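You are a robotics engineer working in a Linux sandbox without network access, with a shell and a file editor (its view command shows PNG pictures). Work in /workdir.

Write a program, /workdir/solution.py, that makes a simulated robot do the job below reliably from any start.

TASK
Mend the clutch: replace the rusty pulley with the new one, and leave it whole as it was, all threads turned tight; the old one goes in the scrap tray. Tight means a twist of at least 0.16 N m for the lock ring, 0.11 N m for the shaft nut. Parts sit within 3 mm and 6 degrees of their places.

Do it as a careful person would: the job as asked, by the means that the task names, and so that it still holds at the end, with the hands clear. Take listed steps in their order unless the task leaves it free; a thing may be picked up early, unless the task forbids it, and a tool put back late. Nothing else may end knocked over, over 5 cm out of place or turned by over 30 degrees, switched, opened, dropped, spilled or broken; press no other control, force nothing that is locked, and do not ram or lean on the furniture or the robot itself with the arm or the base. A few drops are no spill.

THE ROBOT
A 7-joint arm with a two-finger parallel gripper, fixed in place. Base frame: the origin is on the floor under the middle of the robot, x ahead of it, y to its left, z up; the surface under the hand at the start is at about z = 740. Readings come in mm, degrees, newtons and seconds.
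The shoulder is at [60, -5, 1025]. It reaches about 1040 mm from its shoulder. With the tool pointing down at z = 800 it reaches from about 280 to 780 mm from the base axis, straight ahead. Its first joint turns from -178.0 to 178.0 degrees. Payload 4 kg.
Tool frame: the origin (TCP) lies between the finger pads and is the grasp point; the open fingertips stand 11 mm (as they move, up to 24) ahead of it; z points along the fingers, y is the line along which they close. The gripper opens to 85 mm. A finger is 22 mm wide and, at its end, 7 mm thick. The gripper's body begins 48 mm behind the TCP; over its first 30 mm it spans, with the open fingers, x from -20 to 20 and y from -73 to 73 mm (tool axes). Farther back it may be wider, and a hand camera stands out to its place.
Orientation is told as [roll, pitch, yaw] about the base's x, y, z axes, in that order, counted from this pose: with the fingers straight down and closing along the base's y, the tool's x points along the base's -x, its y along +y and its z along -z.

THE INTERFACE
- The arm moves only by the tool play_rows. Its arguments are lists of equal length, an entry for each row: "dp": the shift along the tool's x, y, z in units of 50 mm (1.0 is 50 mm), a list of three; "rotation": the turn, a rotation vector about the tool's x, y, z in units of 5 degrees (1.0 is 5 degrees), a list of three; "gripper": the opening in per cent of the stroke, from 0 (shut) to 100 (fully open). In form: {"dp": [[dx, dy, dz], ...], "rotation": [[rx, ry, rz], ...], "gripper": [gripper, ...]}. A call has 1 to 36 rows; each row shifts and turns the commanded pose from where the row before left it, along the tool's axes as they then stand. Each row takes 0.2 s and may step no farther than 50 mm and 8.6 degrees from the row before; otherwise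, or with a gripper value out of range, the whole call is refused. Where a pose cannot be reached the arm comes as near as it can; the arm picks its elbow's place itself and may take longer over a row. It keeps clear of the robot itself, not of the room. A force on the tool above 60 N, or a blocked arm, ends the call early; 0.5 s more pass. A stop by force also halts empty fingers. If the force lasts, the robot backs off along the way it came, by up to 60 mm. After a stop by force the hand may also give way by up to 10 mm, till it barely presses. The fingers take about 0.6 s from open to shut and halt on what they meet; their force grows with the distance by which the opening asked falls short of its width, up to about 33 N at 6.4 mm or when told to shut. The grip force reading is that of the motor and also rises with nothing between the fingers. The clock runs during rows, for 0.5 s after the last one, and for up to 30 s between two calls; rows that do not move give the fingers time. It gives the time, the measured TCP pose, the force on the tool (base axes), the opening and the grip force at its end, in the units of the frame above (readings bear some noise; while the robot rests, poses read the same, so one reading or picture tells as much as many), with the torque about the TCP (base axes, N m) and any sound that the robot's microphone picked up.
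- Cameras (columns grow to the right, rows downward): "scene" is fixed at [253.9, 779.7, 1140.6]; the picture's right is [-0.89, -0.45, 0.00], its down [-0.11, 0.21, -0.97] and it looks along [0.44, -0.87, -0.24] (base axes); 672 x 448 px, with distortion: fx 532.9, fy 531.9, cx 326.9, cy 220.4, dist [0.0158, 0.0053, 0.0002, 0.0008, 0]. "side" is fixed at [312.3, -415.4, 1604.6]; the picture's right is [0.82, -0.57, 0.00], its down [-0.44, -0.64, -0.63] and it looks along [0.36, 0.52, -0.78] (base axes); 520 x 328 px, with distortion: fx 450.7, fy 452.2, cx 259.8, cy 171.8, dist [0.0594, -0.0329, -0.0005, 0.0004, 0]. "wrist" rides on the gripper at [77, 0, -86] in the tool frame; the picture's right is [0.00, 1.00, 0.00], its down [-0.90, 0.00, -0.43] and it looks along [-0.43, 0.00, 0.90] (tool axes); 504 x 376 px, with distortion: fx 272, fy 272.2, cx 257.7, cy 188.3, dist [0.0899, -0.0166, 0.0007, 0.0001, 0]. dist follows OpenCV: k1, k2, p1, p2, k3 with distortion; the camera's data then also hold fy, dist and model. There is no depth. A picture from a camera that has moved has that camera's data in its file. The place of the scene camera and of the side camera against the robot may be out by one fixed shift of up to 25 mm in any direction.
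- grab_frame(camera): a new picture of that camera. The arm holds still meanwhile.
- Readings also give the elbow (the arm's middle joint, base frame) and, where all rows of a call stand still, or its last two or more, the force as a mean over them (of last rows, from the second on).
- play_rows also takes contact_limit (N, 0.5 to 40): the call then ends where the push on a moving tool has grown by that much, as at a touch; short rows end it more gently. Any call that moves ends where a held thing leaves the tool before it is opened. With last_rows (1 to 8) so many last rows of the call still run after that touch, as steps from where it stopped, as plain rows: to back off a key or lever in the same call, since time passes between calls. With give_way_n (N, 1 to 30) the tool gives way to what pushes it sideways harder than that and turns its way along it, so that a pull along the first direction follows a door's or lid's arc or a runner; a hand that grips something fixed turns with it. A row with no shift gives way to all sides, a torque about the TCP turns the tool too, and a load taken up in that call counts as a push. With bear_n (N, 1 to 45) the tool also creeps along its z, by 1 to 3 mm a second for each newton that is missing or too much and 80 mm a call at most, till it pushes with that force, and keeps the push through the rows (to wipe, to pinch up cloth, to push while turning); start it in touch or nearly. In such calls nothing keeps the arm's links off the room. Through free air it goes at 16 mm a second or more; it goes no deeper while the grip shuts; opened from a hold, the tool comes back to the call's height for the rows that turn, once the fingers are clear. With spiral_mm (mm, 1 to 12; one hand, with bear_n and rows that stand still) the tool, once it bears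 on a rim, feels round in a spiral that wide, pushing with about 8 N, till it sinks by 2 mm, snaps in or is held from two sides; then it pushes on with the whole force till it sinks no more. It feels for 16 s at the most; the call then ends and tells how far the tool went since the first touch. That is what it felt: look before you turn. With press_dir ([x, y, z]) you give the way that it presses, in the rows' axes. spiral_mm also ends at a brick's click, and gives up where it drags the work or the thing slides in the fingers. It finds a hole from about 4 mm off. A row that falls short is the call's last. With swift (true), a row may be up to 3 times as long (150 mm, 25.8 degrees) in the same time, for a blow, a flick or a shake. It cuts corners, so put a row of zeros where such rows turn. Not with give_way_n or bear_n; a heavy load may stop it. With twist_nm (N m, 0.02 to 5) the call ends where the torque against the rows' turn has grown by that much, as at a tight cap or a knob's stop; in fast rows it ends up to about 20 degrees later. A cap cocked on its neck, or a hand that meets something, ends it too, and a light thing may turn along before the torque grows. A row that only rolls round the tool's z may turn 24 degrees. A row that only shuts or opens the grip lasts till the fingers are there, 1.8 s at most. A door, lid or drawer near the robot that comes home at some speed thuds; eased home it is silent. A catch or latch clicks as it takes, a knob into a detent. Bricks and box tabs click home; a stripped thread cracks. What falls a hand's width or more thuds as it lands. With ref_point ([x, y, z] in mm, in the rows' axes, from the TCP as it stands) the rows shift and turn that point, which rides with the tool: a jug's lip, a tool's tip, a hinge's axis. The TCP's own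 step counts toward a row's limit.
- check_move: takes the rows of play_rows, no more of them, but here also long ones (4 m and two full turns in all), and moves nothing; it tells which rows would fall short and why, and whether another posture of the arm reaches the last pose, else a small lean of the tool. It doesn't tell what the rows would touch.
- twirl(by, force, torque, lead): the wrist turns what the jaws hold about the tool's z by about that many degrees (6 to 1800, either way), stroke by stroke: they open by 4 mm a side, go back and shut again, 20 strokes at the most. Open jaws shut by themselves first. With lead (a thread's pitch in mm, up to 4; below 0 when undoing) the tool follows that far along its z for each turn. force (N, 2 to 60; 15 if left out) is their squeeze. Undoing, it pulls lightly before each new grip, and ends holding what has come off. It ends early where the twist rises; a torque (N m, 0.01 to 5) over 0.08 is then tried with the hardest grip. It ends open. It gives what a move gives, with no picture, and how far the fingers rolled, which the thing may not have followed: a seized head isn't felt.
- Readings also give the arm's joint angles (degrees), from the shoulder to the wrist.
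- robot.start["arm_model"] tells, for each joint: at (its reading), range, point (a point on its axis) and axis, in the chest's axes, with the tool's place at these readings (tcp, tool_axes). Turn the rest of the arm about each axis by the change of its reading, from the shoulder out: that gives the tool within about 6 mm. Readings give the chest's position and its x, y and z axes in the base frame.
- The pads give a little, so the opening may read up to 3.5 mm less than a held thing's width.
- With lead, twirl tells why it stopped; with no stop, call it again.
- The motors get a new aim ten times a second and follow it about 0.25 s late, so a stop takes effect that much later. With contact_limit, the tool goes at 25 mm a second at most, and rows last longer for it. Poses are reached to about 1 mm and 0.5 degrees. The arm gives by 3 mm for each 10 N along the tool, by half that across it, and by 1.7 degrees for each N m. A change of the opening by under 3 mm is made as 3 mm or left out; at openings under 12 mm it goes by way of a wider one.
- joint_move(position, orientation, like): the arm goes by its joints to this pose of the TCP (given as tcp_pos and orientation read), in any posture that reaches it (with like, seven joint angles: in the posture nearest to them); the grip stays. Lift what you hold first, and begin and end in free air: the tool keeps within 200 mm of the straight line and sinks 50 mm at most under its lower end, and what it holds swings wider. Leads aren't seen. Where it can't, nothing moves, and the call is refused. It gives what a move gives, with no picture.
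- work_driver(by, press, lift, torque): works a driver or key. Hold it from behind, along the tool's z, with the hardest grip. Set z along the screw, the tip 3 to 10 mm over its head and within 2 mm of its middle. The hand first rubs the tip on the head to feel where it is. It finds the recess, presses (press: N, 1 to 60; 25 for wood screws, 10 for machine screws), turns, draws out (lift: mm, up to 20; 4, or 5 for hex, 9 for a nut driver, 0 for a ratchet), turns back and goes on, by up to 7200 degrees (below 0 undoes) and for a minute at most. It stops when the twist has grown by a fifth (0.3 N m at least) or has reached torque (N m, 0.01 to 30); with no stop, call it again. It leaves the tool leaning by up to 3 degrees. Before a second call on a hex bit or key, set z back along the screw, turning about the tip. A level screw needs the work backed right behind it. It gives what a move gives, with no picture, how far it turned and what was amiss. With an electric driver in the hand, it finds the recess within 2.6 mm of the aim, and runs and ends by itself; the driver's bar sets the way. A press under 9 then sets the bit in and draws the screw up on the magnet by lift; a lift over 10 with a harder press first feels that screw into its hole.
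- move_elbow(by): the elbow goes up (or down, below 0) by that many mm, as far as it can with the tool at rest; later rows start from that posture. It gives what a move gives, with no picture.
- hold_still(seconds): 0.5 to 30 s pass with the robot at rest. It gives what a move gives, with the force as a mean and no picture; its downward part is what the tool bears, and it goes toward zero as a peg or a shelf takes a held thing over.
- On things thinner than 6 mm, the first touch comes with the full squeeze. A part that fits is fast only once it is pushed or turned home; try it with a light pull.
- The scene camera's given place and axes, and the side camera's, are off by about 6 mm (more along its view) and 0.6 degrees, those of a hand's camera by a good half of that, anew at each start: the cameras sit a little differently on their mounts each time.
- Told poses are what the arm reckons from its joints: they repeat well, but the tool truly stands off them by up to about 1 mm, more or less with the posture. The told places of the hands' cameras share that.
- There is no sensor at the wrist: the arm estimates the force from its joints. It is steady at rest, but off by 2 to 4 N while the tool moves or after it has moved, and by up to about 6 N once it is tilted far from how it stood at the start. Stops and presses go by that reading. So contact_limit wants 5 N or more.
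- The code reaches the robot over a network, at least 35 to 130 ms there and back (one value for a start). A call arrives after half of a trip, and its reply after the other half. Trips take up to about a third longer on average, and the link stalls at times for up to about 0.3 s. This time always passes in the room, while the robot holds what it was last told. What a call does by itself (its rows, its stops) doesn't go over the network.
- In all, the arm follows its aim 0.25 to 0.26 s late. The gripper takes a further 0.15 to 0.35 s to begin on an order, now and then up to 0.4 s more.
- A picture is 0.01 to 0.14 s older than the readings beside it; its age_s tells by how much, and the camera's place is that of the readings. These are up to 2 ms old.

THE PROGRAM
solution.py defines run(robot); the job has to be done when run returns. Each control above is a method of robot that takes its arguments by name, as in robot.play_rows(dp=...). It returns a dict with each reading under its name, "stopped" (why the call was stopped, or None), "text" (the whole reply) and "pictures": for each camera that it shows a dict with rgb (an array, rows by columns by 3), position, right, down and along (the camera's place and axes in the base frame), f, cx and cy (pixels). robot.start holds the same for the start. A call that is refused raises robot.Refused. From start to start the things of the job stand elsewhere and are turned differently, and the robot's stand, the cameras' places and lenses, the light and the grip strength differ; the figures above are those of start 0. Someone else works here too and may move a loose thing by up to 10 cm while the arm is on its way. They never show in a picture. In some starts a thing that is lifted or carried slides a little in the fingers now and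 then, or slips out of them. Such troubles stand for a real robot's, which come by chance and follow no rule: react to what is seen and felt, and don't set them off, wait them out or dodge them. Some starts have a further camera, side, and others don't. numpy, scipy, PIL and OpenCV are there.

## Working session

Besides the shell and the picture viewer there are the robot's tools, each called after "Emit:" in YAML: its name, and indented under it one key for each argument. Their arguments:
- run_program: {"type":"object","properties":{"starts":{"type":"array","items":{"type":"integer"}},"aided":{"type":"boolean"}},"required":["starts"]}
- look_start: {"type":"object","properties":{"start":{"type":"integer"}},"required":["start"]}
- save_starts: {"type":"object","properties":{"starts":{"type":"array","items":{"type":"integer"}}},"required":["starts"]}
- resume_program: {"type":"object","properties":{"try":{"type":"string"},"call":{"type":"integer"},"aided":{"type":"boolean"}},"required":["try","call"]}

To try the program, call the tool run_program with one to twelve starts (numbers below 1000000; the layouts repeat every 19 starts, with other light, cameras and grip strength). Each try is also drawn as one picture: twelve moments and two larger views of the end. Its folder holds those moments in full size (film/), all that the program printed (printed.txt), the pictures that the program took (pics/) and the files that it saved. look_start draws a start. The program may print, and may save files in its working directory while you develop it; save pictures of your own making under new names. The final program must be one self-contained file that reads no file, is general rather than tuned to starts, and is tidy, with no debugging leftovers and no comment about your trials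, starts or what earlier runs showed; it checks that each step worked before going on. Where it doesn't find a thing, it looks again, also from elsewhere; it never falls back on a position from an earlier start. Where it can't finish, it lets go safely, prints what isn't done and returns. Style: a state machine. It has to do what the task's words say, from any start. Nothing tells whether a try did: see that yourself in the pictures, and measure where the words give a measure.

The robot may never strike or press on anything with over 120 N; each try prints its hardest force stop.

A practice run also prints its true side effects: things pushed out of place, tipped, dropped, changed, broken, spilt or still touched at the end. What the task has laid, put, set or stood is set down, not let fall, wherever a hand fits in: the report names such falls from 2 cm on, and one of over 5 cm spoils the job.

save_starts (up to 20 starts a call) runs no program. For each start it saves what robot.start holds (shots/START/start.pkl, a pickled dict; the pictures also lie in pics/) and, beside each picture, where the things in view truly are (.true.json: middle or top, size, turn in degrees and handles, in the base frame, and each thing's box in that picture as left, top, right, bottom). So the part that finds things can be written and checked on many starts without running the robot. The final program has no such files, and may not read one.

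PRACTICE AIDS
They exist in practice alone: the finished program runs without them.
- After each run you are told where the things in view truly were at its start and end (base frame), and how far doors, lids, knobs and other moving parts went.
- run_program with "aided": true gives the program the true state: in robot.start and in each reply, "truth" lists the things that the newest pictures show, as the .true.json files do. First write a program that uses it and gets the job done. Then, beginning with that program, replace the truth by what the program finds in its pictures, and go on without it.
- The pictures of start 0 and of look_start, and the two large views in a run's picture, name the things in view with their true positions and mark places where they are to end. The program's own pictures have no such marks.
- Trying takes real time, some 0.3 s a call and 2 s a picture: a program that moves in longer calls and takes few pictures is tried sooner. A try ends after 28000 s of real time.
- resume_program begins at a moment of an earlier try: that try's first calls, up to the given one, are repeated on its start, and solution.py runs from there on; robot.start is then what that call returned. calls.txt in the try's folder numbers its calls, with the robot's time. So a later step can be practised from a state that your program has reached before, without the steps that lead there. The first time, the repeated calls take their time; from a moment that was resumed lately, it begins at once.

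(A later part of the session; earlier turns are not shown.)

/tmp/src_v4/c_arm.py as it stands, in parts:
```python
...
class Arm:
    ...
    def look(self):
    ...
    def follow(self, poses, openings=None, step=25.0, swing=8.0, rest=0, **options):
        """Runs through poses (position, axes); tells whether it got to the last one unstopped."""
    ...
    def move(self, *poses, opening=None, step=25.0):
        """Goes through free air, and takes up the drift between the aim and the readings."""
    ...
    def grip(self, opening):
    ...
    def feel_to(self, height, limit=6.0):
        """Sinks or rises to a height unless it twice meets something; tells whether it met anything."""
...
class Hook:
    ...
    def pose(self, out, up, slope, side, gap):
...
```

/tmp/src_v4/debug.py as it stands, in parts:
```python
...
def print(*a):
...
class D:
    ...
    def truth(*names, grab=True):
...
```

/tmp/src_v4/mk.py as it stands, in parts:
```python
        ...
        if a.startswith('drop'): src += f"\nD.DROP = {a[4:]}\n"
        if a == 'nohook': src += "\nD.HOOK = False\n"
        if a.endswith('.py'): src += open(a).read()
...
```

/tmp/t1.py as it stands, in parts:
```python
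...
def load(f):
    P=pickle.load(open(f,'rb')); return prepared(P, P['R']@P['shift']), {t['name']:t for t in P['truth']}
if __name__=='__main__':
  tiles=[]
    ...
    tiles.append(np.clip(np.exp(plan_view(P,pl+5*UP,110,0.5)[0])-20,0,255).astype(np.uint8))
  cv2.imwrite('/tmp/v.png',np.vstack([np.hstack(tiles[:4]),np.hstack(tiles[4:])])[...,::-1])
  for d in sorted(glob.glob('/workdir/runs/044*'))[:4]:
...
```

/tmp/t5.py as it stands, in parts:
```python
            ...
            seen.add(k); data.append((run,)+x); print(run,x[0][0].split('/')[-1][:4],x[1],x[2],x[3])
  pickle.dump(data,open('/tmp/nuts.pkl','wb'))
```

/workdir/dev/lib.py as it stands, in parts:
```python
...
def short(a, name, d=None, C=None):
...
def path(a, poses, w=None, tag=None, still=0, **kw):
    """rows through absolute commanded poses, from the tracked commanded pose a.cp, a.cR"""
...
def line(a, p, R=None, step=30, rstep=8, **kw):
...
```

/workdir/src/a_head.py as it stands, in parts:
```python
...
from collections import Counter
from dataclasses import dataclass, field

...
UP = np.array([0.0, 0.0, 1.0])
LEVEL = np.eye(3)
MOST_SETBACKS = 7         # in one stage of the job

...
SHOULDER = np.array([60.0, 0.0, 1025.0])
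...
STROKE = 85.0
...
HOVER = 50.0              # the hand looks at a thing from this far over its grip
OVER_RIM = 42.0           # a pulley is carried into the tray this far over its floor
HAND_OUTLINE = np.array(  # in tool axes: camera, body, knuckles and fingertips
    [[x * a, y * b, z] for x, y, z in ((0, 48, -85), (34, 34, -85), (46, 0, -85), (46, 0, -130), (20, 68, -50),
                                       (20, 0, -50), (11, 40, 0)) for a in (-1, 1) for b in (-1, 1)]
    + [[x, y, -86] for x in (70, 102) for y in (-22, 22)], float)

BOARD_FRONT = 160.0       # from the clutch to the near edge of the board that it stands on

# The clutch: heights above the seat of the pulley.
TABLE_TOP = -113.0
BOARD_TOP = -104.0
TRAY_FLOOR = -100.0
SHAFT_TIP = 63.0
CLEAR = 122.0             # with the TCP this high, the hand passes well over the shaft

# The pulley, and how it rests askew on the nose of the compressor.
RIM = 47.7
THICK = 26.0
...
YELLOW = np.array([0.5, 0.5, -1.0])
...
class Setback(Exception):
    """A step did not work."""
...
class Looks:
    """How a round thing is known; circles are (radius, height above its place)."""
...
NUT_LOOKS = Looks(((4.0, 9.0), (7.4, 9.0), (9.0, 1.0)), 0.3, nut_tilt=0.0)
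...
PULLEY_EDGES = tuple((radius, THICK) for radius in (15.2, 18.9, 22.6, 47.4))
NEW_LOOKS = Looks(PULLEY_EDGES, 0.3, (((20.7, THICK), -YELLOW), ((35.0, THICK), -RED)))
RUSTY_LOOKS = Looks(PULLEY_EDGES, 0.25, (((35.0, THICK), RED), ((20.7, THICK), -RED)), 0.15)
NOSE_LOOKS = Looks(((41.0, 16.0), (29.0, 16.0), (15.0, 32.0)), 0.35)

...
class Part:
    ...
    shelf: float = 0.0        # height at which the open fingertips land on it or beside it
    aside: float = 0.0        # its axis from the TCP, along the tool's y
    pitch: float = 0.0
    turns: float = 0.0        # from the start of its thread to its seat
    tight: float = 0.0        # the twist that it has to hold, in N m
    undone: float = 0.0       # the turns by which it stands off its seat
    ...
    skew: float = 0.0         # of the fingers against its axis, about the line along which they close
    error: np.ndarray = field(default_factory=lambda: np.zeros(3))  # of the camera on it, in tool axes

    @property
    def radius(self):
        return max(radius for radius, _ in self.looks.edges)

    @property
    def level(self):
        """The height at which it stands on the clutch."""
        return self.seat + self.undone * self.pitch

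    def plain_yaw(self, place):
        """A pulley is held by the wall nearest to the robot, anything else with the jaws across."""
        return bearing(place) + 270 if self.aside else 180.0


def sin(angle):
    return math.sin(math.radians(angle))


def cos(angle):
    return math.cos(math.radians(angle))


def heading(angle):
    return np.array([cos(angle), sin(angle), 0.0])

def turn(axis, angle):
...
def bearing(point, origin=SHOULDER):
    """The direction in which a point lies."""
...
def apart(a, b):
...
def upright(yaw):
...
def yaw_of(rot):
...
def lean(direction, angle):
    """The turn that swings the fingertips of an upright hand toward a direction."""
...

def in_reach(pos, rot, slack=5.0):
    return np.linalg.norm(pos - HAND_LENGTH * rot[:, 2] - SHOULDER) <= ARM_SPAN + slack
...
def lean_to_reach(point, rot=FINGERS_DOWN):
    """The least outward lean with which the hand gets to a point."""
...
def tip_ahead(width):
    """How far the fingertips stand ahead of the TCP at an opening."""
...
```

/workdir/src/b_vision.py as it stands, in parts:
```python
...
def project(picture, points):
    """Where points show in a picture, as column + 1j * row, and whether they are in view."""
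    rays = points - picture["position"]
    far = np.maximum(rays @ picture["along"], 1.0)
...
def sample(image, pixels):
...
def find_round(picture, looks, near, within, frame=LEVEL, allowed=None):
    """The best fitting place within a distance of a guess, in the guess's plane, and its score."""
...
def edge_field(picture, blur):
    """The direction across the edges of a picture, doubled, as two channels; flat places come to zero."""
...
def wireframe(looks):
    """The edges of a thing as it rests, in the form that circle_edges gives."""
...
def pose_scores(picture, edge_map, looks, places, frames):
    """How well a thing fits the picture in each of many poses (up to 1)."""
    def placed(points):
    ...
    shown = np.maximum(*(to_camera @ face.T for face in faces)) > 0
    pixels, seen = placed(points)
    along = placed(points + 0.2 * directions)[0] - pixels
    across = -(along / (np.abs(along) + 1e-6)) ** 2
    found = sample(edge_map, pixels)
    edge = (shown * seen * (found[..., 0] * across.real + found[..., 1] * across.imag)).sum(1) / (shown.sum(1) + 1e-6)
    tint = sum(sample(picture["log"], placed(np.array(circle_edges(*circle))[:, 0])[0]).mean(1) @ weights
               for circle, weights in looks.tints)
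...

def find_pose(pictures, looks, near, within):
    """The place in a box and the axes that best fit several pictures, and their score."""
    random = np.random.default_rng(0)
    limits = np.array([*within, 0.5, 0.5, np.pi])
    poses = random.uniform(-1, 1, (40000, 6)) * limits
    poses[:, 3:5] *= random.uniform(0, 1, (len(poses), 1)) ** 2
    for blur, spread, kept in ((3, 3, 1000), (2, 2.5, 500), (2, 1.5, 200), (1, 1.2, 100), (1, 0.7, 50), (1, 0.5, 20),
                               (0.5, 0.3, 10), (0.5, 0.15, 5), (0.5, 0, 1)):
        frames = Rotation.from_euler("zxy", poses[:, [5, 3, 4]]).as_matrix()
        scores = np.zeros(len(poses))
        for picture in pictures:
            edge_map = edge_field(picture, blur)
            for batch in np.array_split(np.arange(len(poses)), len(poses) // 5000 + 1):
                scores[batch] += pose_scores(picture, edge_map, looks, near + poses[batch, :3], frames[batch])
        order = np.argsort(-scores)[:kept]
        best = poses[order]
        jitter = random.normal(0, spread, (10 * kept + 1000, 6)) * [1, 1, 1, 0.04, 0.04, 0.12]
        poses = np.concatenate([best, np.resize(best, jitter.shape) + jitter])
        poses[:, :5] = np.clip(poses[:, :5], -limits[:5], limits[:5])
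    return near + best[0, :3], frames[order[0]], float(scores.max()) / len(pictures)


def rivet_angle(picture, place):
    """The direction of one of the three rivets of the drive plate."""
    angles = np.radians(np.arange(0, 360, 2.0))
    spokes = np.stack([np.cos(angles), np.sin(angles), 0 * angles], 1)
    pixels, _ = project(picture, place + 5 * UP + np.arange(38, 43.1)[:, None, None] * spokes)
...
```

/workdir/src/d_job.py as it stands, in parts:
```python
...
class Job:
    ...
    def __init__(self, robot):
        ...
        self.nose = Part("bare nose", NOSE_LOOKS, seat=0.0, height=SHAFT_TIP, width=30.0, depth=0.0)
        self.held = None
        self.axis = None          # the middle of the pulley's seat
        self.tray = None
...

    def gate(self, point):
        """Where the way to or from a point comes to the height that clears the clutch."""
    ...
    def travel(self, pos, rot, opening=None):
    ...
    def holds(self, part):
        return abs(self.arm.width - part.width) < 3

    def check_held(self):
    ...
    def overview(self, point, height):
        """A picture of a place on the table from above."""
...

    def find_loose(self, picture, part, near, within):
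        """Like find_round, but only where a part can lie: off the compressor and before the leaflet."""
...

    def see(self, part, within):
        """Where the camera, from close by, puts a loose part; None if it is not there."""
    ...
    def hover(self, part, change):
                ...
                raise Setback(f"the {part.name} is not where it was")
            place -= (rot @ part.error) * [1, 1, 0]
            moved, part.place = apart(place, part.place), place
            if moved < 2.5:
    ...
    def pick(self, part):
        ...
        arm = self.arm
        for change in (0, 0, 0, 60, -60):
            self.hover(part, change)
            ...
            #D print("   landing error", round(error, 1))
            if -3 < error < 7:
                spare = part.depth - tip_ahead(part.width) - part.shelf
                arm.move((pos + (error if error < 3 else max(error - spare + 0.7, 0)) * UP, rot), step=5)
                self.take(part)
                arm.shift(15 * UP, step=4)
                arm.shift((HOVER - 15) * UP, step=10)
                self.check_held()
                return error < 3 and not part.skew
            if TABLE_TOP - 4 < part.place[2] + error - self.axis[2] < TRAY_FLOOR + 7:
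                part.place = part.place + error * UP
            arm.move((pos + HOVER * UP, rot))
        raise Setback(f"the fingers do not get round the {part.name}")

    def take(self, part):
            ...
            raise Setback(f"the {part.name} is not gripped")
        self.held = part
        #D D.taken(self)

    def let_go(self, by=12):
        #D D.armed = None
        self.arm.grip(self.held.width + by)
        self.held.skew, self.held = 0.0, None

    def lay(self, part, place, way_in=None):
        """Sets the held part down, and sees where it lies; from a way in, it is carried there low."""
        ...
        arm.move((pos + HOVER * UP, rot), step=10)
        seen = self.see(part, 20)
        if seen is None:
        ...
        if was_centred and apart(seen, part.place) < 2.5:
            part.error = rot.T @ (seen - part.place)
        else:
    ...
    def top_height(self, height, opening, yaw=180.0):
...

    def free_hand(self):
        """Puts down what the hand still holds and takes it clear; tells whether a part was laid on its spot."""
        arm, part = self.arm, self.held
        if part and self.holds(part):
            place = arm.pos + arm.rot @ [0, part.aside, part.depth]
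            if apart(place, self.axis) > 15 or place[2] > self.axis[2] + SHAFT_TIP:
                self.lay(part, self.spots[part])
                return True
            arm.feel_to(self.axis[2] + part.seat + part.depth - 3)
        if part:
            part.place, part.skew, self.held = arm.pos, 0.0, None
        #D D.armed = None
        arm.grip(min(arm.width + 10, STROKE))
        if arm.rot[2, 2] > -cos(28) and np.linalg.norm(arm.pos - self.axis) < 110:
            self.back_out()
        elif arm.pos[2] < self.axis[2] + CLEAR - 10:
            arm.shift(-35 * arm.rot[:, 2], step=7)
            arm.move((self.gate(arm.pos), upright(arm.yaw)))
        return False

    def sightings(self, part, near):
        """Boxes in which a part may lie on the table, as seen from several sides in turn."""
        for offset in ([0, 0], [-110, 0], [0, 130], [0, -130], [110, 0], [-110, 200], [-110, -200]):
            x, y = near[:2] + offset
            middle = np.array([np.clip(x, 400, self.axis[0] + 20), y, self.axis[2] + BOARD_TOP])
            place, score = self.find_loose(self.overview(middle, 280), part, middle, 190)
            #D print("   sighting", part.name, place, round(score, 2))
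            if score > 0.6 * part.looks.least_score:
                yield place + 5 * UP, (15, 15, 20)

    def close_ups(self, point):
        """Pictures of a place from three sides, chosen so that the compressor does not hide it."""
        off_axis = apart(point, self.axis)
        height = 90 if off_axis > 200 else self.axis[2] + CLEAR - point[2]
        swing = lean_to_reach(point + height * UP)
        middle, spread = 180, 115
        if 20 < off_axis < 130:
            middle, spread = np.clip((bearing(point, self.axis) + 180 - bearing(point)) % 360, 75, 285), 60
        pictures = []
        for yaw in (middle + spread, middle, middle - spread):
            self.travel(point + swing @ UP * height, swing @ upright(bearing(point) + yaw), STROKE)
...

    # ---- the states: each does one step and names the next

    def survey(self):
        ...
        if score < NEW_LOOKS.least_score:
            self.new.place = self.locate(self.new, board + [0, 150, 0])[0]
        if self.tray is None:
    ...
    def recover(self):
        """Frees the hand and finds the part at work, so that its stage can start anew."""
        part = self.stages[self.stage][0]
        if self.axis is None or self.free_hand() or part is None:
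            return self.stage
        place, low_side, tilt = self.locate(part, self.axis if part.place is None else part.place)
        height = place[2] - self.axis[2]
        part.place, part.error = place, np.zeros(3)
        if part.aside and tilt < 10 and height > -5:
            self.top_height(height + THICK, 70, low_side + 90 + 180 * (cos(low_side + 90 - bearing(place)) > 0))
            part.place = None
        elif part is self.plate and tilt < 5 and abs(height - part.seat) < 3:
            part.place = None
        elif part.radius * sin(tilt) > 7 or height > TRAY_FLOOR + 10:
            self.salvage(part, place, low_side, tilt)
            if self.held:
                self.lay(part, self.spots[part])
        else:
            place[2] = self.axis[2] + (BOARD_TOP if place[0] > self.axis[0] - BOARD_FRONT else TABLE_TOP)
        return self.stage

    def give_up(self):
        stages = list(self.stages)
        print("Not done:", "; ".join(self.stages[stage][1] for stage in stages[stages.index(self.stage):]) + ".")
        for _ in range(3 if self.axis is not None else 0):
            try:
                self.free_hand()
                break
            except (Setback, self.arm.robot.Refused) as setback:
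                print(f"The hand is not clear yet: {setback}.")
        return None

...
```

```bash
cd /workdir; python3 - <<'E'
def sub(p, pairs):
    s=open(p).read()
    for a,b in pairs:
        assert s.count(a)==1, (a, s.count(a))
        s=s.replace(a,b)
    open(p,'w').write(s)
def between(p,a,b):
    s=open(p).read(); return s[s.index(a):s.index(b)]
H,V,J='src/a_head.py','src/b_vision.py','src/d_job.py'
sub(H,[("MOST_SETBACKS = 7 ","MOST_SETBACKS = 9 "),
("BOARD_FRONT = 160.0       # from the clutch to the near edge of the board that it stands on\n","LEAFLET = 150.0           # stands this far behind the clutch\n"),
("TRAY_FLOOR = -100.0\n","TRAY_FLOOR = -100.0\nFOOT_TOP = -95.0\nTRAY_RIM = -76.0\n"),
("from dataclasses import dataclass, field","from dataclasses import dataclass, field, replace"),
("NOSE_LOOKS = ","""FLIPPED_PLATE_LOOKS = Looks(((47.1, 27.0), (23.0, 27.0), (5.5, 18.0)), 0.2,
                            (((12.0, 18.0), YELLOW), ((36.0, 27.0), -YELLOW)), 0.2)
FLIPPED_NEW_LOOKS = replace(NEW_LOOKS, edges=PULLEY_EDGES + ((42.5, THICK),))
NOSE_LOOKS = """),
("""    aside: float = 0.0        # its axis from the TCP, along the tool's y
""","""    aside: float = 0.0        # its axis from the TCP, along the tool's y
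    slack: float = 3.0        # by how much the opening may differ from the width
    upset: tuple = ()         # the same part as it is when it lies the wrong way up
"""),
("""    error: np.ndarray""","""    offset: float = 0.0       # its axis from the TCP, along the tool's x
    error: np.ndarray"""),
("def in_reach(",'''def leaning(frame):
    """The heading of a leaning thing's low side, and its tilt."""
    return bearing(frame[:, 2], np.zeros(3)), math.degrees(math.acos(min(frame[2, 2], 1.0)))


def in_reach('''),
])
sub(V,[("""    found = sample(edge_map, pixels)
    edge = (shown * seen * (found[..., 0] * across.real + found[..., 1] * across.imag)).sum(1) / (shown.sum(1) + 1e-6)
""","""    across -= (share * across).sum(1, keepdims=True)  # a single straight edge counts for nothing
    found = sample(edge_map, pixels)
    edge = (share * seen * (found[..., 0] * across.real + found[..., 1] * across.imag)).sum(1)
"""),
("""> 0
    pixels, seen = placed(points)""","""> 0
    share = shown / np.maximum(shown.sum(1, keepdims=True), 1)
    pixels, seen = placed(points)"""),
("limits = np.array([*within, 0.5, 0.5, np.pi])","limits = np.array([*within, *[0.25 if looks.nut_tilt else 0.65] * 2, np.pi])"),
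])
sub(J,[
("""        self.held = None
        self.axis""","""        self.nut.upset = tuple(replace(self.nut, looks=replace(NUT_LOOKS, nut_tilt=tilt), width=13.5, slack=5.5)
                               for tilt in (100.0, 180.0))
        self.plate.upset = (replace(self.plate, looks=FLIPPED_PLATE_LOOKS, width=26.0, depth=44.0, aside=33.6),)
        self.new.upset = (replace(self.new, looks=FLIPPED_NEW_LOOKS),)
        self.held = None
        self.axis"""),
("""    def gate(self, point):""",'''    @property
    def bench(self):
        """A spot with room beside it for a level hand."""
        return self.axis + [-250, -250, TABLE_TOP]

    def ground(self, points):
        """The height of the table, the board, the compressor's foot or the tray under each point or close by."""
        boxes = [(self.axis - [15, 0, 0], (148, 358), BOARD_TOP), (self.axis, (68, 78), FOOT_TOP)]
        if self.tray is not None:
            boxes += [(self.tray, (81, 81), TRAY_RIM), (self.tray, (70, 70), TRAY_FLOOR)]
        heights = TABLE_TOP
        for middle, half, top in boxes:
            heights = np.where(np.all(np.abs(points - middle)[..., :2] < half, axis=-1), top, heights)
        return self.axis[2] + heights

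    def grounded(self, point):
        return np.array([*point[:2], self.ground(point)])

    def has_room(self, pos, rot):
        """Whether the hand keeps off the compressor and the leaflet."""
        x, y, z = (pos + HAND_OUTLINE @ rot.T - self.axis).T
        return np.all(((np.hypot(x, y) > RIM + 10) | (z > 42)) & ((x < LEAFLET) | (z > CLEAR)))

    def gate(self, point):'''),
("abs(self.arm.width - part.width) < 3","abs(self.arm.width - part.width) < part.slack"),
(between(J,"    def find_loose(","    def see("),'''    def find_loose(self, picture, part, near, within, but=()):
        """Like find_round, but only off the compressor, before the leaflet, within reach and not at given places."""
        def allowed(places):
            bounds = [(self.axis, RIM - 3 + part.radius), (SHOULDER, 230)] + [(place, 15) for place in but]
            beyond = [np.linalg.norm((places - middle)[..., :2], axis=-1) > radius for middle, radius in bounds]
            return np.all(beyond, axis=0) & (places[..., 0] < self.axis[0] + LEAFLET)

        return find_round(picture, part.looks, near, within, allowed=allowed)

    def grip_pose(self, part, place, frame=LEVEL):
        """The pose of the hand that holds a part; it leans outward where the arm is too short."""
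        plain, ahead, shift = frame @ upright(part.yaw), tip_ahead(part.width), 11 * sin(part.skew)
        rot = plain @ turn([0, 1, 0], -part.skew)
        pos = place - plain @ [part.offset + shift, part.aside, part.depth - ahead + shift] - ahead * rot[:, 2]
        foot = place - plain @ [0, part.aside + part.width / 2, 0]
        swing = lean_to_reach(pos + HOVER * UP, rot)
        return foot + swing @ (pos - foot), swing @ rot

    def choose_grip(self, part, place, yaw, frame=LEVEL, ways=GRIP_WAYS):
        """Settles on a grip that leaves room for the hand and the open fingertips, and the wrist off its stop."""
        toes = np.array([[x, y * (part.width / 2 + out), tip_ahead(part.width)]
                         for x in (-11, 11) for y in (-1, 1) for out in (0, 15)])
        for (part.skew, part.offset), change in itertools.product(ways, (0, 180, *range(15, 360, 15))):
            part.yaw = yaw + change
            pos, rot = self.grip_pose(part, place, frame)
            tips = pos + toes @ rot.T
            if (12 < (part.yaw - bearing(pos)) % 360 < 348 and self.has_room(pos, rot)
                    and np.all(tips[:, 2] > self.ground(tips) - 4)):
                return pos, rot
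        raise Setback(f"the hand has no room at the {part.name}")

'''),
("""            place -= (rot @ part.error) * [1, 1, 0]
""","""            place = self.grounded(place - rot @ part.error)
"""),
(between(J,"            if -3 < error < 7:","            arm.move((pos + HOVER * UP, rot))\n        raise Setback(f\"the fingers do not get round"),
"""            spare = part.depth - tip_ahead(part.width) - part.shelf
            if -3 < error < spare + 5:
                arm.move((pos + (error if error < 3 else max(error - spare + 0.7, 0)) * UP, rot), step=5)
                self.take(part)
                arm.shift(15 * UP, step=4)
                arm.shift((HOVER - 15) * UP, step=10)
                self.check_held()
                return error < 3 and not part.skew and not part.offset
"""),
("for change in (0, 0, 0, 60, -60):","for change in (0, 0, 90, 45, -45):"),
("        self.held.skew, self.held = 0.0, None\n","        self.held = None\n"),
(between(J,"    def lay(","        seen = self.see(part, 20)"),'''    def set_down(self, part, place, yaw, way_in=None):
        """Sets the held part down; from a way in, it is carried there low. Tells whether it found a footing."""
        arm = self.arm
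        pos, rot = self.choose_grip(part, place, yaw, ways=[(part.skew, part.offset)])
        if way_in is None:
            self.travel(pos + HOVER * UP, rot)
        else:
            self.travel(pos + way_in - place + OVER_RIM * UP, rot)
            arm.move((pos + OVER_RIM * UP, rot))
        arm.move((pos + 14 * UP, rot), step=10)
        landed = arm.feel_to(pos[2] - 10)
        self.check_held()
        #D print("   lay error", round(arm.pos[2] - pos[2], 1))
        if not landed or arm.pos[2] > pos[2] + 13:
            return False
        part.place = place + (arm.pos - pos) * [1, 1, 0]
        self.let_go()
        arm.move((pos + HOVER * UP, rot), step=10)
        return True

    def lay(self, part, place, way_in=None):
        """Sets the held part down, and sees where it lies."""
        was_centred = part.place is None
        if not self.set_down(part, place, part.plain_yaw(place), way_in):
            self.spare_spots.append(self.spots[part])
            self.spots[part] = self.spare_spots.pop(0)
            raise Setback(f"the {part.name} finds no footing")
'''),
("part.error = rot.T @ (seen - part.place)","part.error = self.arm.rot.T @ (seen - part.place)"),
("""        self.held = part
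        #D D.taken""","""        self.held = part
        if apart(self.arm.pos, self.axis) < 45:
            part.skew = part.offset = 0.0
        #D D.taken"""),
(between(J,"    def free_hand(","    # ---- the states"),'''    def free_hand(self):
        """Puts down what the hand still holds, and takes it clear."""
        arm, part = self.arm, self.held
        if part and self.holds(part):
            place = arm.pos + arm.rot @ [0, part.aside, part.depth]
            if apart(place, self.axis) > 15 or place[2] > self.axis[2] + SHAFT_TIP:
                spot = self.spots.get(part, self.bench)
                self.set_down(part, spot, part.plain_yaw(spot))
            else:
                arm.feel_to(self.axis[2] + part.seat + part.depth - 3)
        if part:
            self.stages[self.stage][0].place, self.held = arm.pos, None
        #D D.armed = None
        arm.grip(min(arm.width + 10, STROKE))
        if arm.rot[2, 2] > -cos(28) and np.linalg.norm(arm.pos - self.axis) < 110:
            self.back_out()
        elif arm.pos[2] < self.axis[2] + CLEAR - 10:
            arm.shift(-35 * arm.rot[:, 2], step=7)
            arm.move((self.gate(arm.pos), upright(arm.yaw)))

    def sightings(self, part, near):
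        """Boxes in which a part may lie on the table, as seen from several sides in turn."""
        tried = []
        for offset in ([0, 0], [-110, 0], [0, 130], [0, -130], [110, 0], [-110, 200], [-110, -200]):
            x, y = near[:2] + offset
            middle = np.array([np.clip(x, 400, self.axis[0] + 20), y, self.axis[2] + BOARD_TOP])
            picture = self.overview(middle, 280)
            for _ in range(2):
                fits = [self.find_loose(picture, form, middle, 190, tried) for form in (part, *part.upset)]
                place, score = max(fits, key=lambda fit: fit[1])
                #D print("   sighting", part.name, place, round(score, 2))
                if score > 0.6 * part.looks.least_score:
                    tried.append(place)
                    yield self.grounded(place) + 5 * UP, (15, 15, 15)

    def close_ups(self, point):
        """Pictures of a place from three sides, chosen so that the compressor does not hide it."""
        off_axis, outward = apart(point, self.axis), bearing(point, self.axis)
        middle, spread, stand = 180, 115, point + 55 * UP
        if point[2] > self.axis[2] - 40:
            stand[2] = self.axis[2] + CLEAR
        elif off_axis < 135:
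            middle, spread = np.clip((outward + 180 - bearing(point)) % 360, 75, 285), 60
            stand += (135 - off_axis) * heading(outward)
        pictures = []
        for yaw in (middle + spread, middle, middle - spread):
            pos, rot = stand, lean_to_reach(stand) @ upright(bearing(stand) + yaw)
            while not self.has_room(pos, rot):
                pos = pos + 15 * UP
                rot = lean_to_reach(pos) @ upright(bearing(stand) + yaw)
            self.travel(pos, rot, STROKE)
            pictures.append(self.arm.look())
        return pictures

    def locate(self, part, near):
        """Finds a part that was last near a point: the form in which it lies, its place and its axes."""
        boxes = [[(self.axis + (part.seat + 15) * UP, (50, 50, 40))], self.sightings(part, near)]
        best_score, best = 0.28, None
        for middle, within in itertools.chain(*(boxes if apart(near, self.axis) < 90 else boxes[::-1])):
            pictures = self.close_ups(middle)
            for form in (part, *part.upset):
                place, frame, score = find_pose(pictures, form.looks, middle, within)
                #D print("   pose", part.name, (part, *part.upset).index(form), place, np.round(leaning(frame)), round(yaw_of(frame)), round(score, 2), D.truth(part.name) if form is part else "")
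                inside = apart(place, self.axis) < 10 and place[2] < self.axis[2] + part.seat - 3
                if score > best_score and not inside:
                    best_score, best = score, (form, place, frame)
            if best_score > 0.42:
                break
        if best is None:
            raise Setback(f"the {part.name} is nowhere to be seen")
        return best

    def lies_flat(self, part, place, frame):
        return part.radius * sin(leaning(frame)[1]) < 7 and place[2] < self.ground(place) + 8

    def grasp(self, part, place, yaw, frame, ways=GRIP_WAYS):
        """Closes the fingers on a part in a known pose."""
        pos, rot = self.choose_grip(part, place, yaw, frame, ways)
        self.travel(pos - HOVER * rot[:, 2], rot, part.width + 15)
        self.arm.move((pos - 18 * rot[:, 2], rot), step=10)
        self.arm.follow([(pos, rot)], step=2, contact_limit=7)
        self.take(part)

    def salvage(self, part, place, frame):
        """Takes a part as it has come to rest; one that is fast on its thread is left there."""
        arm = self.arm
        off_axis, (low_side, tilt) = apart(place, self.axis), leaning(frame)
        if part.aside and off_axis < 20:
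            self.unperch(part, place, tilt, (low_side - self.low_side + 180) % 360 - 180)
            return
        frame = LEVEL if part.radius < 10 else lean(low_side, -tilt)
        self.grasp(part, place, low_side + 90 if part.aside else bearing(place, self.axis) + 180, frame)
        if off_axis > 14:
            arm.shift(20 * UP, step=4)
        elif part.pitch and self.is_fast():
            self.let_go(10)
            self.axis, part.place = np.array([*place[:2], self.axis[2]]), None
            part.undone = np.clip((place[2] - self.axis[2] - part.seat) / part.pitch, 0, part.turns)
        else:
            arm.follow([self.grip_pose(part, place + 8 * UP, frame),
                        self.grip_pose(part, np.array([*self.axis[:2], place[2] + 13]))], step=2, swing=2)
            self.draw_off(part)

    def set_right(self, part, place, frame):
        """Takes a part that lies the wrong way up to the bench; one that lies ready there is tipped over."""
        wanted = bearing(self.bench) + 270
        yaw = yaw_of(frame) if part.looks.nut_tilt == 100 else wanted
        if not self.lies_flat(part, place, frame):
            self.salvage(part, place, frame)
        elif apart(place, self.bench) > 40 or cos(yaw - wanted) < cos(30):
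            self.grasp(part, self.grounded(place), yaw, LEVEL)
            self.arm.shift(20 * UP, step=4)
        else:
            self.grasp(part, self.grounded(place), yaw, LEVEL, [(30, 0)])
            self.tip_over(part, upright(wanted) @ turn([0, 1, 0], 82 if part.aside else 62))
            return
        if self.held:
            self.set_down(part, self.bench, wanted + part.yaw - yaw)

    def tip_over(self, part, rot):
        """Lays the hand on its side, sets the held part down so, and backs away from under it."""
        arm = self.arm
        arm.shift(20 * UP, step=4)
        arm.move((arm.aim[0] + 60 * UP, arm.aim[1]), (self.bench + 110 * UP, rot), step=10)
        arm.move((self.bench + (part.radius + 25) * UP, rot), step=10)
        arm.feel_to(self.bench[2] + 10)
        #D print("   tipped", arm.pos - self.bench, arm.width, D.truth(part.name))
        self.check_held()
        self.let_go()
        arm.shift(-(2 * part.radius + 10) * rot[:, 2], step=4)
        arm.move((arm.aim[0] + 60 * UP, rot), (self.bench + 130 * UP, upright(yaw_of(rot))))

'''),
(between(J,"        part = self.stages[self.stage][0]\n        if self.axis is None or","    def give_up("),'''        part = self.stages[self.stage][0]
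        if self.axis is not None:
            self.free_hand()
        if part is None:
            return self.stage
        for _ in range(7):
            form, place, frame = self.locate(part, self.axis if part.place is None else part.place)
            part.place, part.error = place, np.zeros(3)
            if form is part:
                break
            self.set_right(form, place, frame)
            part.place = self.bench
        else:
            raise Setback(f"the {part.name} still lies the wrong way up")
        height, (low_side, tilt) = place[2] - self.axis[2], leaning(frame)
        if part.aside and tilt < 10 and height > -5:
            self.top_height(height + THICK, 70, low_side + 90 + 180 * (cos(low_side + 90 - bearing(place)) > 0))
            part.place = None
        elif part is self.plate and tilt < 5 and abs(height - part.seat) < 3:
            part.place = None
        elif self.lies_flat(part, place, frame):
            part.place = self.grounded(place)
        else:
            self.salvage(part, place, frame)
            if self.held:
                self.lay(part, self.spots[part])
        return self.stage

'''),
("self.new.place = self.locate(self.new, board + [0, 150, 0])[0]","self.new.place = self.grounded(self.locate(self.new, board + [0, 150, 0])[1])"),
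])
sub(H,[("LEAFLET = 150.0 ","GRIP_WAYS = tuple((skew, offset) for offset in (0, 6, -6) for skew in (0, 12, 25, 35))  # the plainest first\n\nLEAFLET = 150.0 "),
("float)\n\nGRIP_WAYS","float)\nGRIP_WAYS")])
E
python3 src/mk.py nohook; grep -n "skew" src/d_job.py; ls runs/049_start17/s*.pkl | head -9; cat /tmp/only_loosen.py
```

```text
50:        """The heading toward which a pulley leans when it rests askew on the nose."""
119:        plain, ahead, shift = frame @ upright(part.yaw), tip_ahead(part.width), 11 * sin(part.skew)
120:        rot = plain @ turn([0, 1, 0], -part.skew)
130:        for (part.skew, part.offset), change in itertools.product(ways, (0, 180, *range(15, 360, 15))):
178:                return error < 3 and not part.skew and not part.offset
189:            part.skew = part.offset = 0.0
200:        pos, rot = self.choose_grip(part, place, yaw, ways=[(part.skew, part.offset)])
347:        """Fetches a loose part and holds it at a pose; one that sits askew in the fingers is taken anew."""
430:        """Where the pulley is if it rests askew on the nose, else None."""
794:        """The pulley is too wide for the jaws: it is jacked up and left askew on the nose."""
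823:        """Threads the new pulley over the shaft, and leaves it askew on the nose."""
runs/049_start17/s001_survey.pkl
runs/049_start17/s008_measure.pkl
runs/049_start17/s025_remove_nut.pkl
runs/049_start17/s056_recover.pkl
runs/049_start17/s132_recover.pkl
runs/049_start17/s206_recover.pkl
runs/049_start17/s212_recover.pkl
runs/049_start17/s220_recover.pkl
runs/049_start17/s228_recover.pkl

def _stop(self):
    D.state(self, self.give_up); raise SystemExit
_ok = Job.scrap_pulley
def scrap_pulley(self): return None
def recover(self): return None
Job.scrap_pulley = scrap_pulley; Job.recover = recover
```

```bash
cd /workdir; python3 - <<'E'
J='src/d_job.py'; s=open(J).read()
s=s.replace("""        if apart(self.arm.pos, self.axis) < 45:
            part.skew = part.offset = 0.0
""","")
s=s.replace("""        self.arm.grip(self.held.width + by)
        self.held = None
""","""        self.arm.grip(self.held.width + self.held.slack - 3 + by)
        self.held.skew, self.held.offset, self.held = 0.0, 0.0, None
""")
s=s.replace("""            self.stages[self.stage][0].place, self.held = arm.pos, None
""","""            self.stages[self.stage][0].place = arm.pos
            part.skew, part.offset, self.held = 0.0, 0.0, None
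""")
open(J,'w').write(s)
p='src/mk.py'; s=open(p).read()
s=s.replace("        if a == 'nohook'","        if a.startswith('stop='): src += f\"\\ndef {a[5:]}(self): return None\\nJob.{a[5:]} = {a[5:]}\\n\"\n        if a == 'nohook'")
open(p,'w').write(s)
E
cat > /tmp/lg.sh <<'E'
#!/bin/bash
# newest run's log, shortened
d=$(ls -d /workdir/runs/* | tail -1); echo $d; grep -v "^      h" $d/log.txt | sed -E 's/^(== \S+ call [0-9]+ t=\S+).*/\1/' | cut -c1-${2:-135} | head -${1:-70}
E
chmod +x /tmp/lg.sh
python3 src/mk.py nohook runs/049_start17/s056_recover.pkl stop=remove_plate
```

```text
(no output)
```

Emit:
resume_program:
  try: "049_start17"
  call: 56
  aided: true

```text
start 17: the program ran to its end; ended at 4147 s after 1179 calls; force stops 0; side effects: none; picture: runs/055_start17/film.png
truly, at the start (base frame, mm): new pulley middle [573.0, 407.0, 762.0], turned -56.0 degrees; drive plate middle [611.0, 180.0, 893.0], turned -90.0 degrees; shaft nut middle [611.0, 180.0, 911.0], turned -90.0 degrees; rusty pulley middle [611.0, 180.0, 866.0], turned -90.0 degrees; scrap tray top [631.0, -35.0, 753.0], turned -90.0 degrees; small compressor middle [611.0, 180.0, 833.0], turned -90.0 degrees; clutch repair board middle [596.0, 180.0, 744.0], turned -90.0 degrees; scrap tray middle [631.0, -35.0, 763.0], turned -90.0 degrees
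truly, at the end (base frame, mm): new pulley middle [573.0, 407.0, 762.0], turned -56.0 degrees; drive plate middle [611.0, 180.0, 893.0], turned -90.0 degrees; shaft nut middle [409.0, 304.0, 748.0], turned -66.0 degrees; rusty pulley middle [611.0, 180.0, 866.0], turned -90.0 degrees; scrap tray top [631.0, -35.0, 753.0], turned -90.0 degrees; small compressor middle [611.0, 180.0, 833.0], turned -90.0 degrees; clutch repair board middle [596.0, 180.0, 744.0], turned -90.0 degrees; clutch leaflet middle [868.0, 165.0, 873.0], turned -89.0 degrees; scrap tray middle [631.0, -35.0, 763.0], turned -90.0 degrees
Not done:
```

```bash
/tmp/lg.sh
```

```text
/workdir/runs/055_start17
== recover call 57 t=0
   sighting shaft nut [408.  303.9 749.1] 0.47
   pose shaft nut 0 [410.8 304.7 744.7] [-156.   26.] 297 0.2 shaft [409, 304, 748] y-66 t98
   pose shaft nut 1 [411.1 307.2 741.1] [-130.   10.] 30 0.27 
   pose shaft nut 2 [406.9 305.5 738.8] [30. 16.] 244 0.18 
   sighting shaft nut [272.  339.3 749.1] 0.23
   pose shaft nut 0 [287.  326.1 759.4] [75. 36.] 357 0.02 shaft [409, 304, 748] y-66 t98
   pose shaft nut 1 [275.3 354.3 737.3] [168.   6.] 327 0.02 
   pose shaft nut 2 [286.9 326.3 753. ] [106.  13.] 148 0.02 
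   sighting shaft nut [254.3 338.6 749.1] 0.23
   pose shaft nut 0 [258.2 350.5 743.6] [48. 27.] 351 0.02 shaft [409, 304, 748] y-66 t98
   pose shaft nut 1 [249.6 353.1 758. ] [63. 16.] 232 0.02 
   pose shaft nut 2 [269.3 324.4 753.2] [111.  13.] 86 0.02 
   sighting shaft nut [467.3 124.8 749.1] 0.22
   pose shaft nut 0 [468.4 138.8 746.4] [140.  20.] 17 0.18 shaft [409, 304, 748] y-66 t98
   pose shaft nut 1 [470.8 139.1 745.2] [132.  11.] 89 0.21 
   pose shaft nut 2 [466.5 139.6 747.4] [46.  9.] 70 0.19 
   sighting shaft nut [467.1 150.4 749.1] 0.33
   pose shaft nut 0 [467.3 162.2 742. ] [77. 26.] 174 0.24 shaft [409, 304, 748] y-66 t98
   pose shaft nut 1 [468.  159.4 743.2] [29.  5.] 1 0.25 
   pose shaft nut 2 [468.2 164.8 748.7] [-90.  14.] 235 0.24 
   sighting shaft nut [271.  160.8 749.1] 0.25
   pose shaft nut 0 [256.5 163.9 732.7] [34. 29.] 310 0.02 shaft [409, 304, 748] y-66 t98
   pose shaft nut 1 [275.4 146.1 750.7] [20. 10.] 151 0.02 
   pose shaft nut 2 [256.6 163.3 730.1] [-36.  17.] 224 0.02 
   sighting shaft nut [ 269.  -101.1  749.1] 0.23
   pose shaft nut 0 [ 255.2 -107.9  759.3] [63. 34.] 306 0.02 shaft [409, 304, 748] y-66 t98
   pose shaft nut 1 [282.9 -90.6 745.3] [29. 13.] 33 0.02 
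   pose shaft nut 2 [ 254.7 -115.7  744.5] [136.  19.] 223 0.01 
   sighting shaft nut [270.4 208.7 749.1] 0.24
   pose shaft nut 0 [283.7 202.8 757.9] [56. 33.] 253 0.02 shaft [409, 304, 748] y-66 t98
   pose shaft nut 1 [278.9 201.2 749. ] [-11.  13.] 178 0.03 
   pose shaft nut 2 [285.4 208.7 760.1] [-10.  15.] 77 0.02 
   sighting shaft nut [599.  248.2 749.1] 0.29
   pose shaft nut 0 [613.3 249.4 768.5] [82. 38.] 338 0.2 shaft [409, 304, 748] y-66 t98
   pose shaft nut 1 [613.4 253.2 771.6] [-85.  14.] 275 0.2 
   pose shaft nut 2 [614.  252.2 767.6] [-108.    2.] 53 0.18 
   sighting shaft nut [645.4 118.  749.1] 0.36
   pose shaft nut 0 [656.3 114.6 754.3] [-60.  40.] 59 0.15 shaft [409, 304, 748] y-66 t98
   pose shaft nut 1 [631.7 114.5 752.8] [-146.    8.] 178 0.19 
   pose shaft nut 2 [633.2 121.7 758.5] [63. 10.] 308 0.17 
   sighting shaft nut [252.  230.2 749.1] 0.24
   pose shaft nut 0 [267.  215.2 760. ] [69. 30.] 2 0.03 shaft [409, 304, 748] y-66 t98
   pose shaft nut 1 [267.  215.2 752.2] [-47.  20.] 255 0.03 
   pose shaft nut 2 [266.9 215.2 757.7] [50. 18.] 112 0.03 
   sighting shaft nut [251.3 543.  749.1] 0.25
   pose shaft nut 0 [266.3 535.8 731.2] [ 7. 36.] 38 0.02 shaft [409, 304, 748] y-66 t98
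   pose shaft nut 1 [259.2 547.9 741.5] [ 9. 10.] 241 0.02 
   pose shaft nut 2 [266.2 536.5 730.1] [38. 18.] 201 0.02 
   sighting shaft nut [ 251.3 -171.8  749.1] 0.24
   pose shaft nut 0 [ 258.4 -156.8  743.7] [-61.  29.] 24 0.02 shaft [409, 304, 748] y-66 t98
   pose shaft nut 1 [ 262.3 -158.5  741.7] [65.  5.] 35 0.02 
   pose shaft nut 2 [ 259.4 -156.8  742.2] [-69.  15.] 286 0.02 
   sighting shaft nut [253.4 137.4 749.1] 0.24
   pose shaft nut 0 [262.8 123.4 759.5] [-178.   22.] 123 0.01 shaft [409, 304, 748] y-66 t98
   pose shaft nut 1 [260.7 126.4 760.1] [161.  11.] 358 0.01 
   pose shaft nut 2 [238.4 129.  738.9] [125.  17.] 45 0.01 
   pose shaft nut 0 [592.4 204.4 958.8] [-176.    4.] 311 0.22 shaft [409, 304, 748] y-66 t98
   pose shaft nut 1 [590.3 226.6 942.8] [-4.  9.] 267 0.2 
   pose shaft nut 2 [591.2 205.9 959.1] [-48.  10.] 190 0.24 
Setback: the shaft nut is nowhere to be seen.
== recover call 189 t=692.3
   sighting shaft nut [408.  304.3 749.1] 0.46
   pose shaft nut 0 [409.  305.4 745.1] [-116.   21.] 43 0.19 shaft [409, 304, 748] y-66 t98
   pose shaft nut 1 [410.3 306.4 741. ] [-124.    8.] 21 0.26 
   pose shaft nut 2 [408.1 305.1 739.4] [62. 16.] 60 0.18 
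   sighting shaft nut [275.8 337.5 749.1] 0.24
   pose shaft nut 0 [290.8 322.5 757.7] [74. 36.] 60 0.02 shaft [409, 304, 748] y-66 t98
   pose shaft nut 1 [288.3 327.9 754. ] [-25.  15.] 133 0.02 
   pose shaft nut 2 [290.8 322.6 738.5] [46. 20.] 277 0.02 
```

```bash
cd /workdir; cat > /tmp/v6.py <<'E'
import sys; sys.path.insert(0,'/tmp')
from t1 import *
def overlay(P,looks,place,frame,r=18,S=150):
    c=place+6*UP; px,_=project(P,c[None]); h=r*P['f']/np.linalg.norm(c-P['position']); k=S/h
    M=np.array([[k,0,S-k*px[0].real],[0,k,S-k*px[0].imag]])
    im=cv2.warpAffine(P['rgb'],M,(2*S,2*S),flags=cv2.INTER_CUBIC); raw=im.copy()
    pts,d,*faces=wireframe(looks).transpose(1,0,2); tc=(P['position']-place)@frame
    sh=np.maximum(*(f@tc for f in faces))>0
    a=project(P,place+(pts-.5*d)@frame.T)[0]; b=project(P,place+(pts+.5*d)@frame.T)[0]
    for p,q in zip(a[sh],b[sh]):
        f=lambda z:(int(S+k*(z.real-px[0].real)),int(S+k*(z.imag-px[0].imag)))
        cv2.line(im,f(p),f(q),(0,255,0),1)
    e=edge_field(P,0.5); m=cv2.warpAffine(np.hypot(e[...,0],e[...,1]),M,(2*S,2*S))
    return np.vstack([im,np.repeat((m*255).clip(0,255).astype(np.uint8)[...,None],3,2)])
if __name__=='__main__':
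    fs=sorted(glob.glob('/workdir/runs/055_start17/p0*_recover.pkl'))[1:4]
    Ps=[load(f)[0] for f in fs]; L=replace(NUT_LOOKS,nut_tilt=100.)
    pl,fr,sc=find_pose(Ps,L,np.array([408,304,745.]),(15,15,15)); print(pl,sc,[P['tcp'] for P in Ps])
    cv2.imwrite('/tmp/v.png',np.hstack([overlay(P,L,pl,fr) for P in Ps])[...,::-1])
E
python3 /tmp/v6.py
```

```text
[410.9 307.2 741.1] 0.2685421941375195 [array([408.4, 303.6, 799.5]), array([409.2, 303.6, 799.8]), array([408.9, 303.7, 799.6])]
```

View /tmp/v.png

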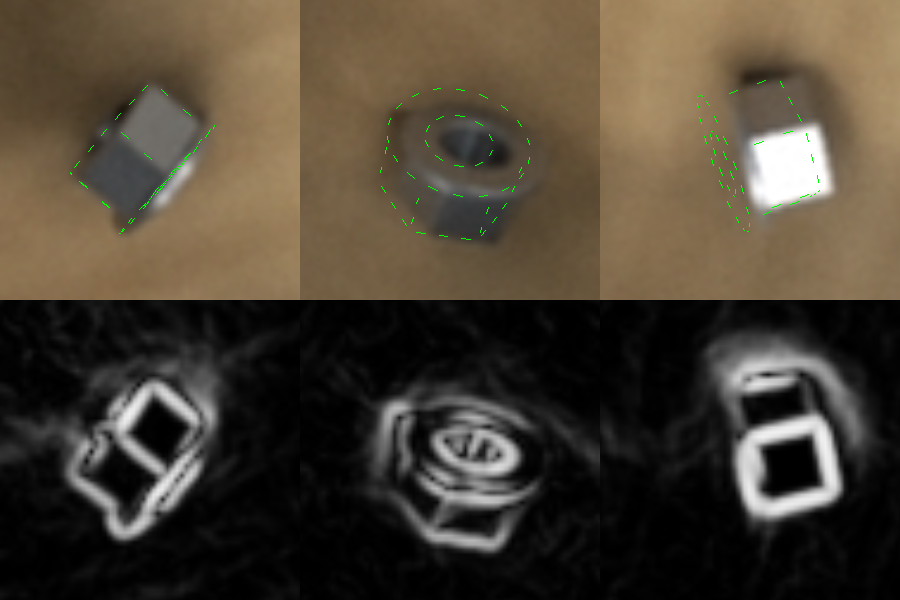

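```bash
cd /workdir; python3 - <<'E'
V='src/b_vision.py'; s=open(V).read()
old=s[s.index("def find_pose("):s.index("def rivet_angle(")]
new='''def find_pose(pictures, looks, near, within):
    """The place in a box and the axes that best fit several pictures, and their score.

    A pose holds a shift, a tilt, a spin, and how far the camera is out to its right and downward.
    """
    random = np.random.default_rng(0)
    limits = np.array([*within, *[0.25 if looks.nut_tilt else 0.65] * 2, 9.0, 3.0, 3.0])
    poses = random.uniform(-1, 1, (40000, 8)) * limits
    poses[:, [3, 4, 6, 7]] *= random.uniform(0, 1, (len(poses), 1)) ** 2
    for blur, spread, kept in ((4, 3, 1000), (3, 2.5, 600), (2, 1.5, 400), (2, 1.2, 300), (1, 0.9, 200), (1, 0.7, 100),
                               (1, 0.5, 50), (0.5, 0.4, 20), (0.5, 0.25, 10), (0.5, 0.15, 5), (0.5, 0, 1)):
        frames = Rotation.from_euler("zxy", poses[:, [5, 3, 4]]).as_matrix()
        scores = np.zeros(len(poses))
        for picture in pictures:
            edge_map = edge_field(picture, blur)
            places = near + poses[:, :3] + poses[:, 6:] @ [picture["right"], picture["down"]]
            for batch in np.array_split(np.arange(len(poses)), len(poses) // 5000 + 1):
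                scores[batch] += pose_scores(picture, edge_map, looks, places[batch], frames[batch])
        order = np.argsort(-scores)[:kept]
        best = poses[order]
        jitter = random.normal(0, spread, (10 * kept + 1000, 8)) * [1, 1, 1, 0.04, 0.04, 0.12, 0.5, 0.5]
        poses = np.concatenate([best, np.clip(np.resize(best, jitter.shape) + jitter, -limits, limits)])
    return near + best[0, :3], frames[order[0]], float(scores.max()) / len(pictures)


'''
open(V,'w').write(s.replace(old,new))
E
cat > /tmp/t7.py <<'E'
import sys; sys.path.insert(0,'/tmp')
from t1 import *
from t5 import triples
from multiprocessing import Pool
cv2.setNumThreads(1)
data=pickle.load(open('/tmp/nuts.pkl','rb'))
LK=dict(up=NUT_LOOKS, flip=replace(NUT_LOOKS,nut_tilt=180.), side=replace(NUT_LOOKS,nut_tilt=100.))
def f(x):
    run,fs,tcp,c,t=x; Ps=[load(f)[0] for f in fs]; o=f'{run[2:]:10s} t{t:3d} h{tcp[2]-c[2]:3.0f} '
    for k,l in LK.items():
        pl,fr,sc=find_pose(Ps,l,c+[3,-3,0],(15,15,15))
        e=pl+(8 if k=='side' else 4.5)*fr[:,2]-c
        o+=f'| {k} {sc:.2f} e{np.hypot(*e[:2]):2.0f},{e[2]:3.0f} t{np.degrees(np.arccos(fr[2,2])):2.0f}'+(f' d{np.degrees(np.arctan2(fr[1,0],fr[0,0])):4.0f}' if k=='side' else '')
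    return o
if __name__=='__main__':
  fs=sorted(glob.glob('/workdir/runs/055_start17/p[01]*_recover.pkl'))
  Ps=[pickle.load(open(f,'rb'))['tcp'] for f in fs]; sel=[]
  for i in range(len(fs)-2):
    if all(np.linalg.norm(Ps[i]-Ps[i+k])<3 for k in (1,2)) and Ps[i][0]>300:
        c=Ps[i]-[0,0,52]
        if c[2]>900: c=np.array([611,180,922.])
        sel.append(('055_%s'%fs[i].split('/')[-1][:4],fs[i:i+3],Ps[i],c,-1))
  sel+=[x for x in data if x[4]>0][:6]+[x for x in data if x[4]==0][::3]
  with Pool(2) as p:
    for o in p.imap(f,sel): print(o)
E
time OMP_NUM_THREADS=1 python3 /tmp/t7.py
```

```text
5_p064     t -1 h 52 | up 0.23 e 1, -5 t20| flip 0.19 e 2, -5 t11| side 0.39 e 2, -1 t 7 d-152
5_p104     t -1 h 52 | up 0.07 e22, 19 t37| flip 0.04 e20, 19 t14| side 0.06 e16, 23 t14 d-174
5_p110     t -1 h 52 | up 0.23 e 2, -1 t24| flip 0.20 e 3, -7 t14| side 0.39 e 2, -5 t 6 d-154
5_p117     t -1 h 52 | up 0.08 e22, 19 t37| flip 0.05 e20, 19 t14| side 0.10 e20, 22 t14 d -20
5_p122     t -1 h 54 | up 0.22 e 5,-10 t34| flip 0.20 e 5, -9 t15| side 0.18 e 3, -5 t19 d-116
5_p133     t -1 h 52 | up 0.08 e21, 19 t37| flip 0.05 e19, 19 t14| side 0.09 e19, 23 t13 d -21
5_p183     t -1 h 53 | up 0.22 e 5,-11 t32| flip 0.20 e 5, -9 t14| side 0.18 e 4, -7 t 5 d -34
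5_p194     t -1 h 52 | up 0.23 e 2, -1 t23| flip 0.20 e 2, -8 t14| side 0.39 e 3, -2 t 7 d-153
9_start12  t180 h231 | up 0.57 e 1, 15 t 3| flip 0.70 e 1, 13 t 1| side 0.38 e 3,  8 t20 d  60
9_start12  t105 h219 | up 0.24 e 3, -8 t22| flip 0.24 e 2,  4 t16| side 0.37 e 2, -3 t 8 d  58
9_start12  t105 h218 | up 0.25 e 3, -2 t26| flip 0.24 e 2,  7 t17| side 0.36 e 1, -1 t 9 d  58
9_start15  t105 h 75 | up 0.30 e 2,  9 t36| flip 0.26 e 3,-11 t12| side 0.47 e 1,  1 t 9 d 178
9_start17  t 98 h 96 | up 0.25 e 1, -8 t21| flip 0.25 e 0,-11 t16| side 0.35 e 2, -6 t14 d-151
9_start2   t180 h222 | up 0.56 e 2,  7 t16| flip 0.65 e 2,  6 t 4| side 0.43 e 4, -7 t20 d-116
6_start0   t  0 h221 | up 0.55 e 1, -0 t12| flip 0.57 e 1,-10 t13| side 0.32 e 3, -7 t20 d  57
6_start11  t  0 h 99 | up 0.32 e21, 18 t24| flip 0.28 e19, 19 t14| side 0.22 e17,  5 t11 d   2
6_start18  t  0 h223 | up 0.57 e 1, -6 t13| flip 0.53 e 2,-10 t16| side 0.31 e 3, -7 t20 d  42
6_start6   t  0 h223 | up 0.62 e 0, -2 t10| flip 0.60 e 1, -9 t15| side 0.35 e 3, -7 t20 d  57
9_start2   t  0 h231 | up 0.63 e 1,  1 t 7| flip 0.64 e 1, -2 t15| side 0.36 e 2, -5 t20 d  40
real	1m16.065s
user	2m2.306s
sys	0m21.512s
```

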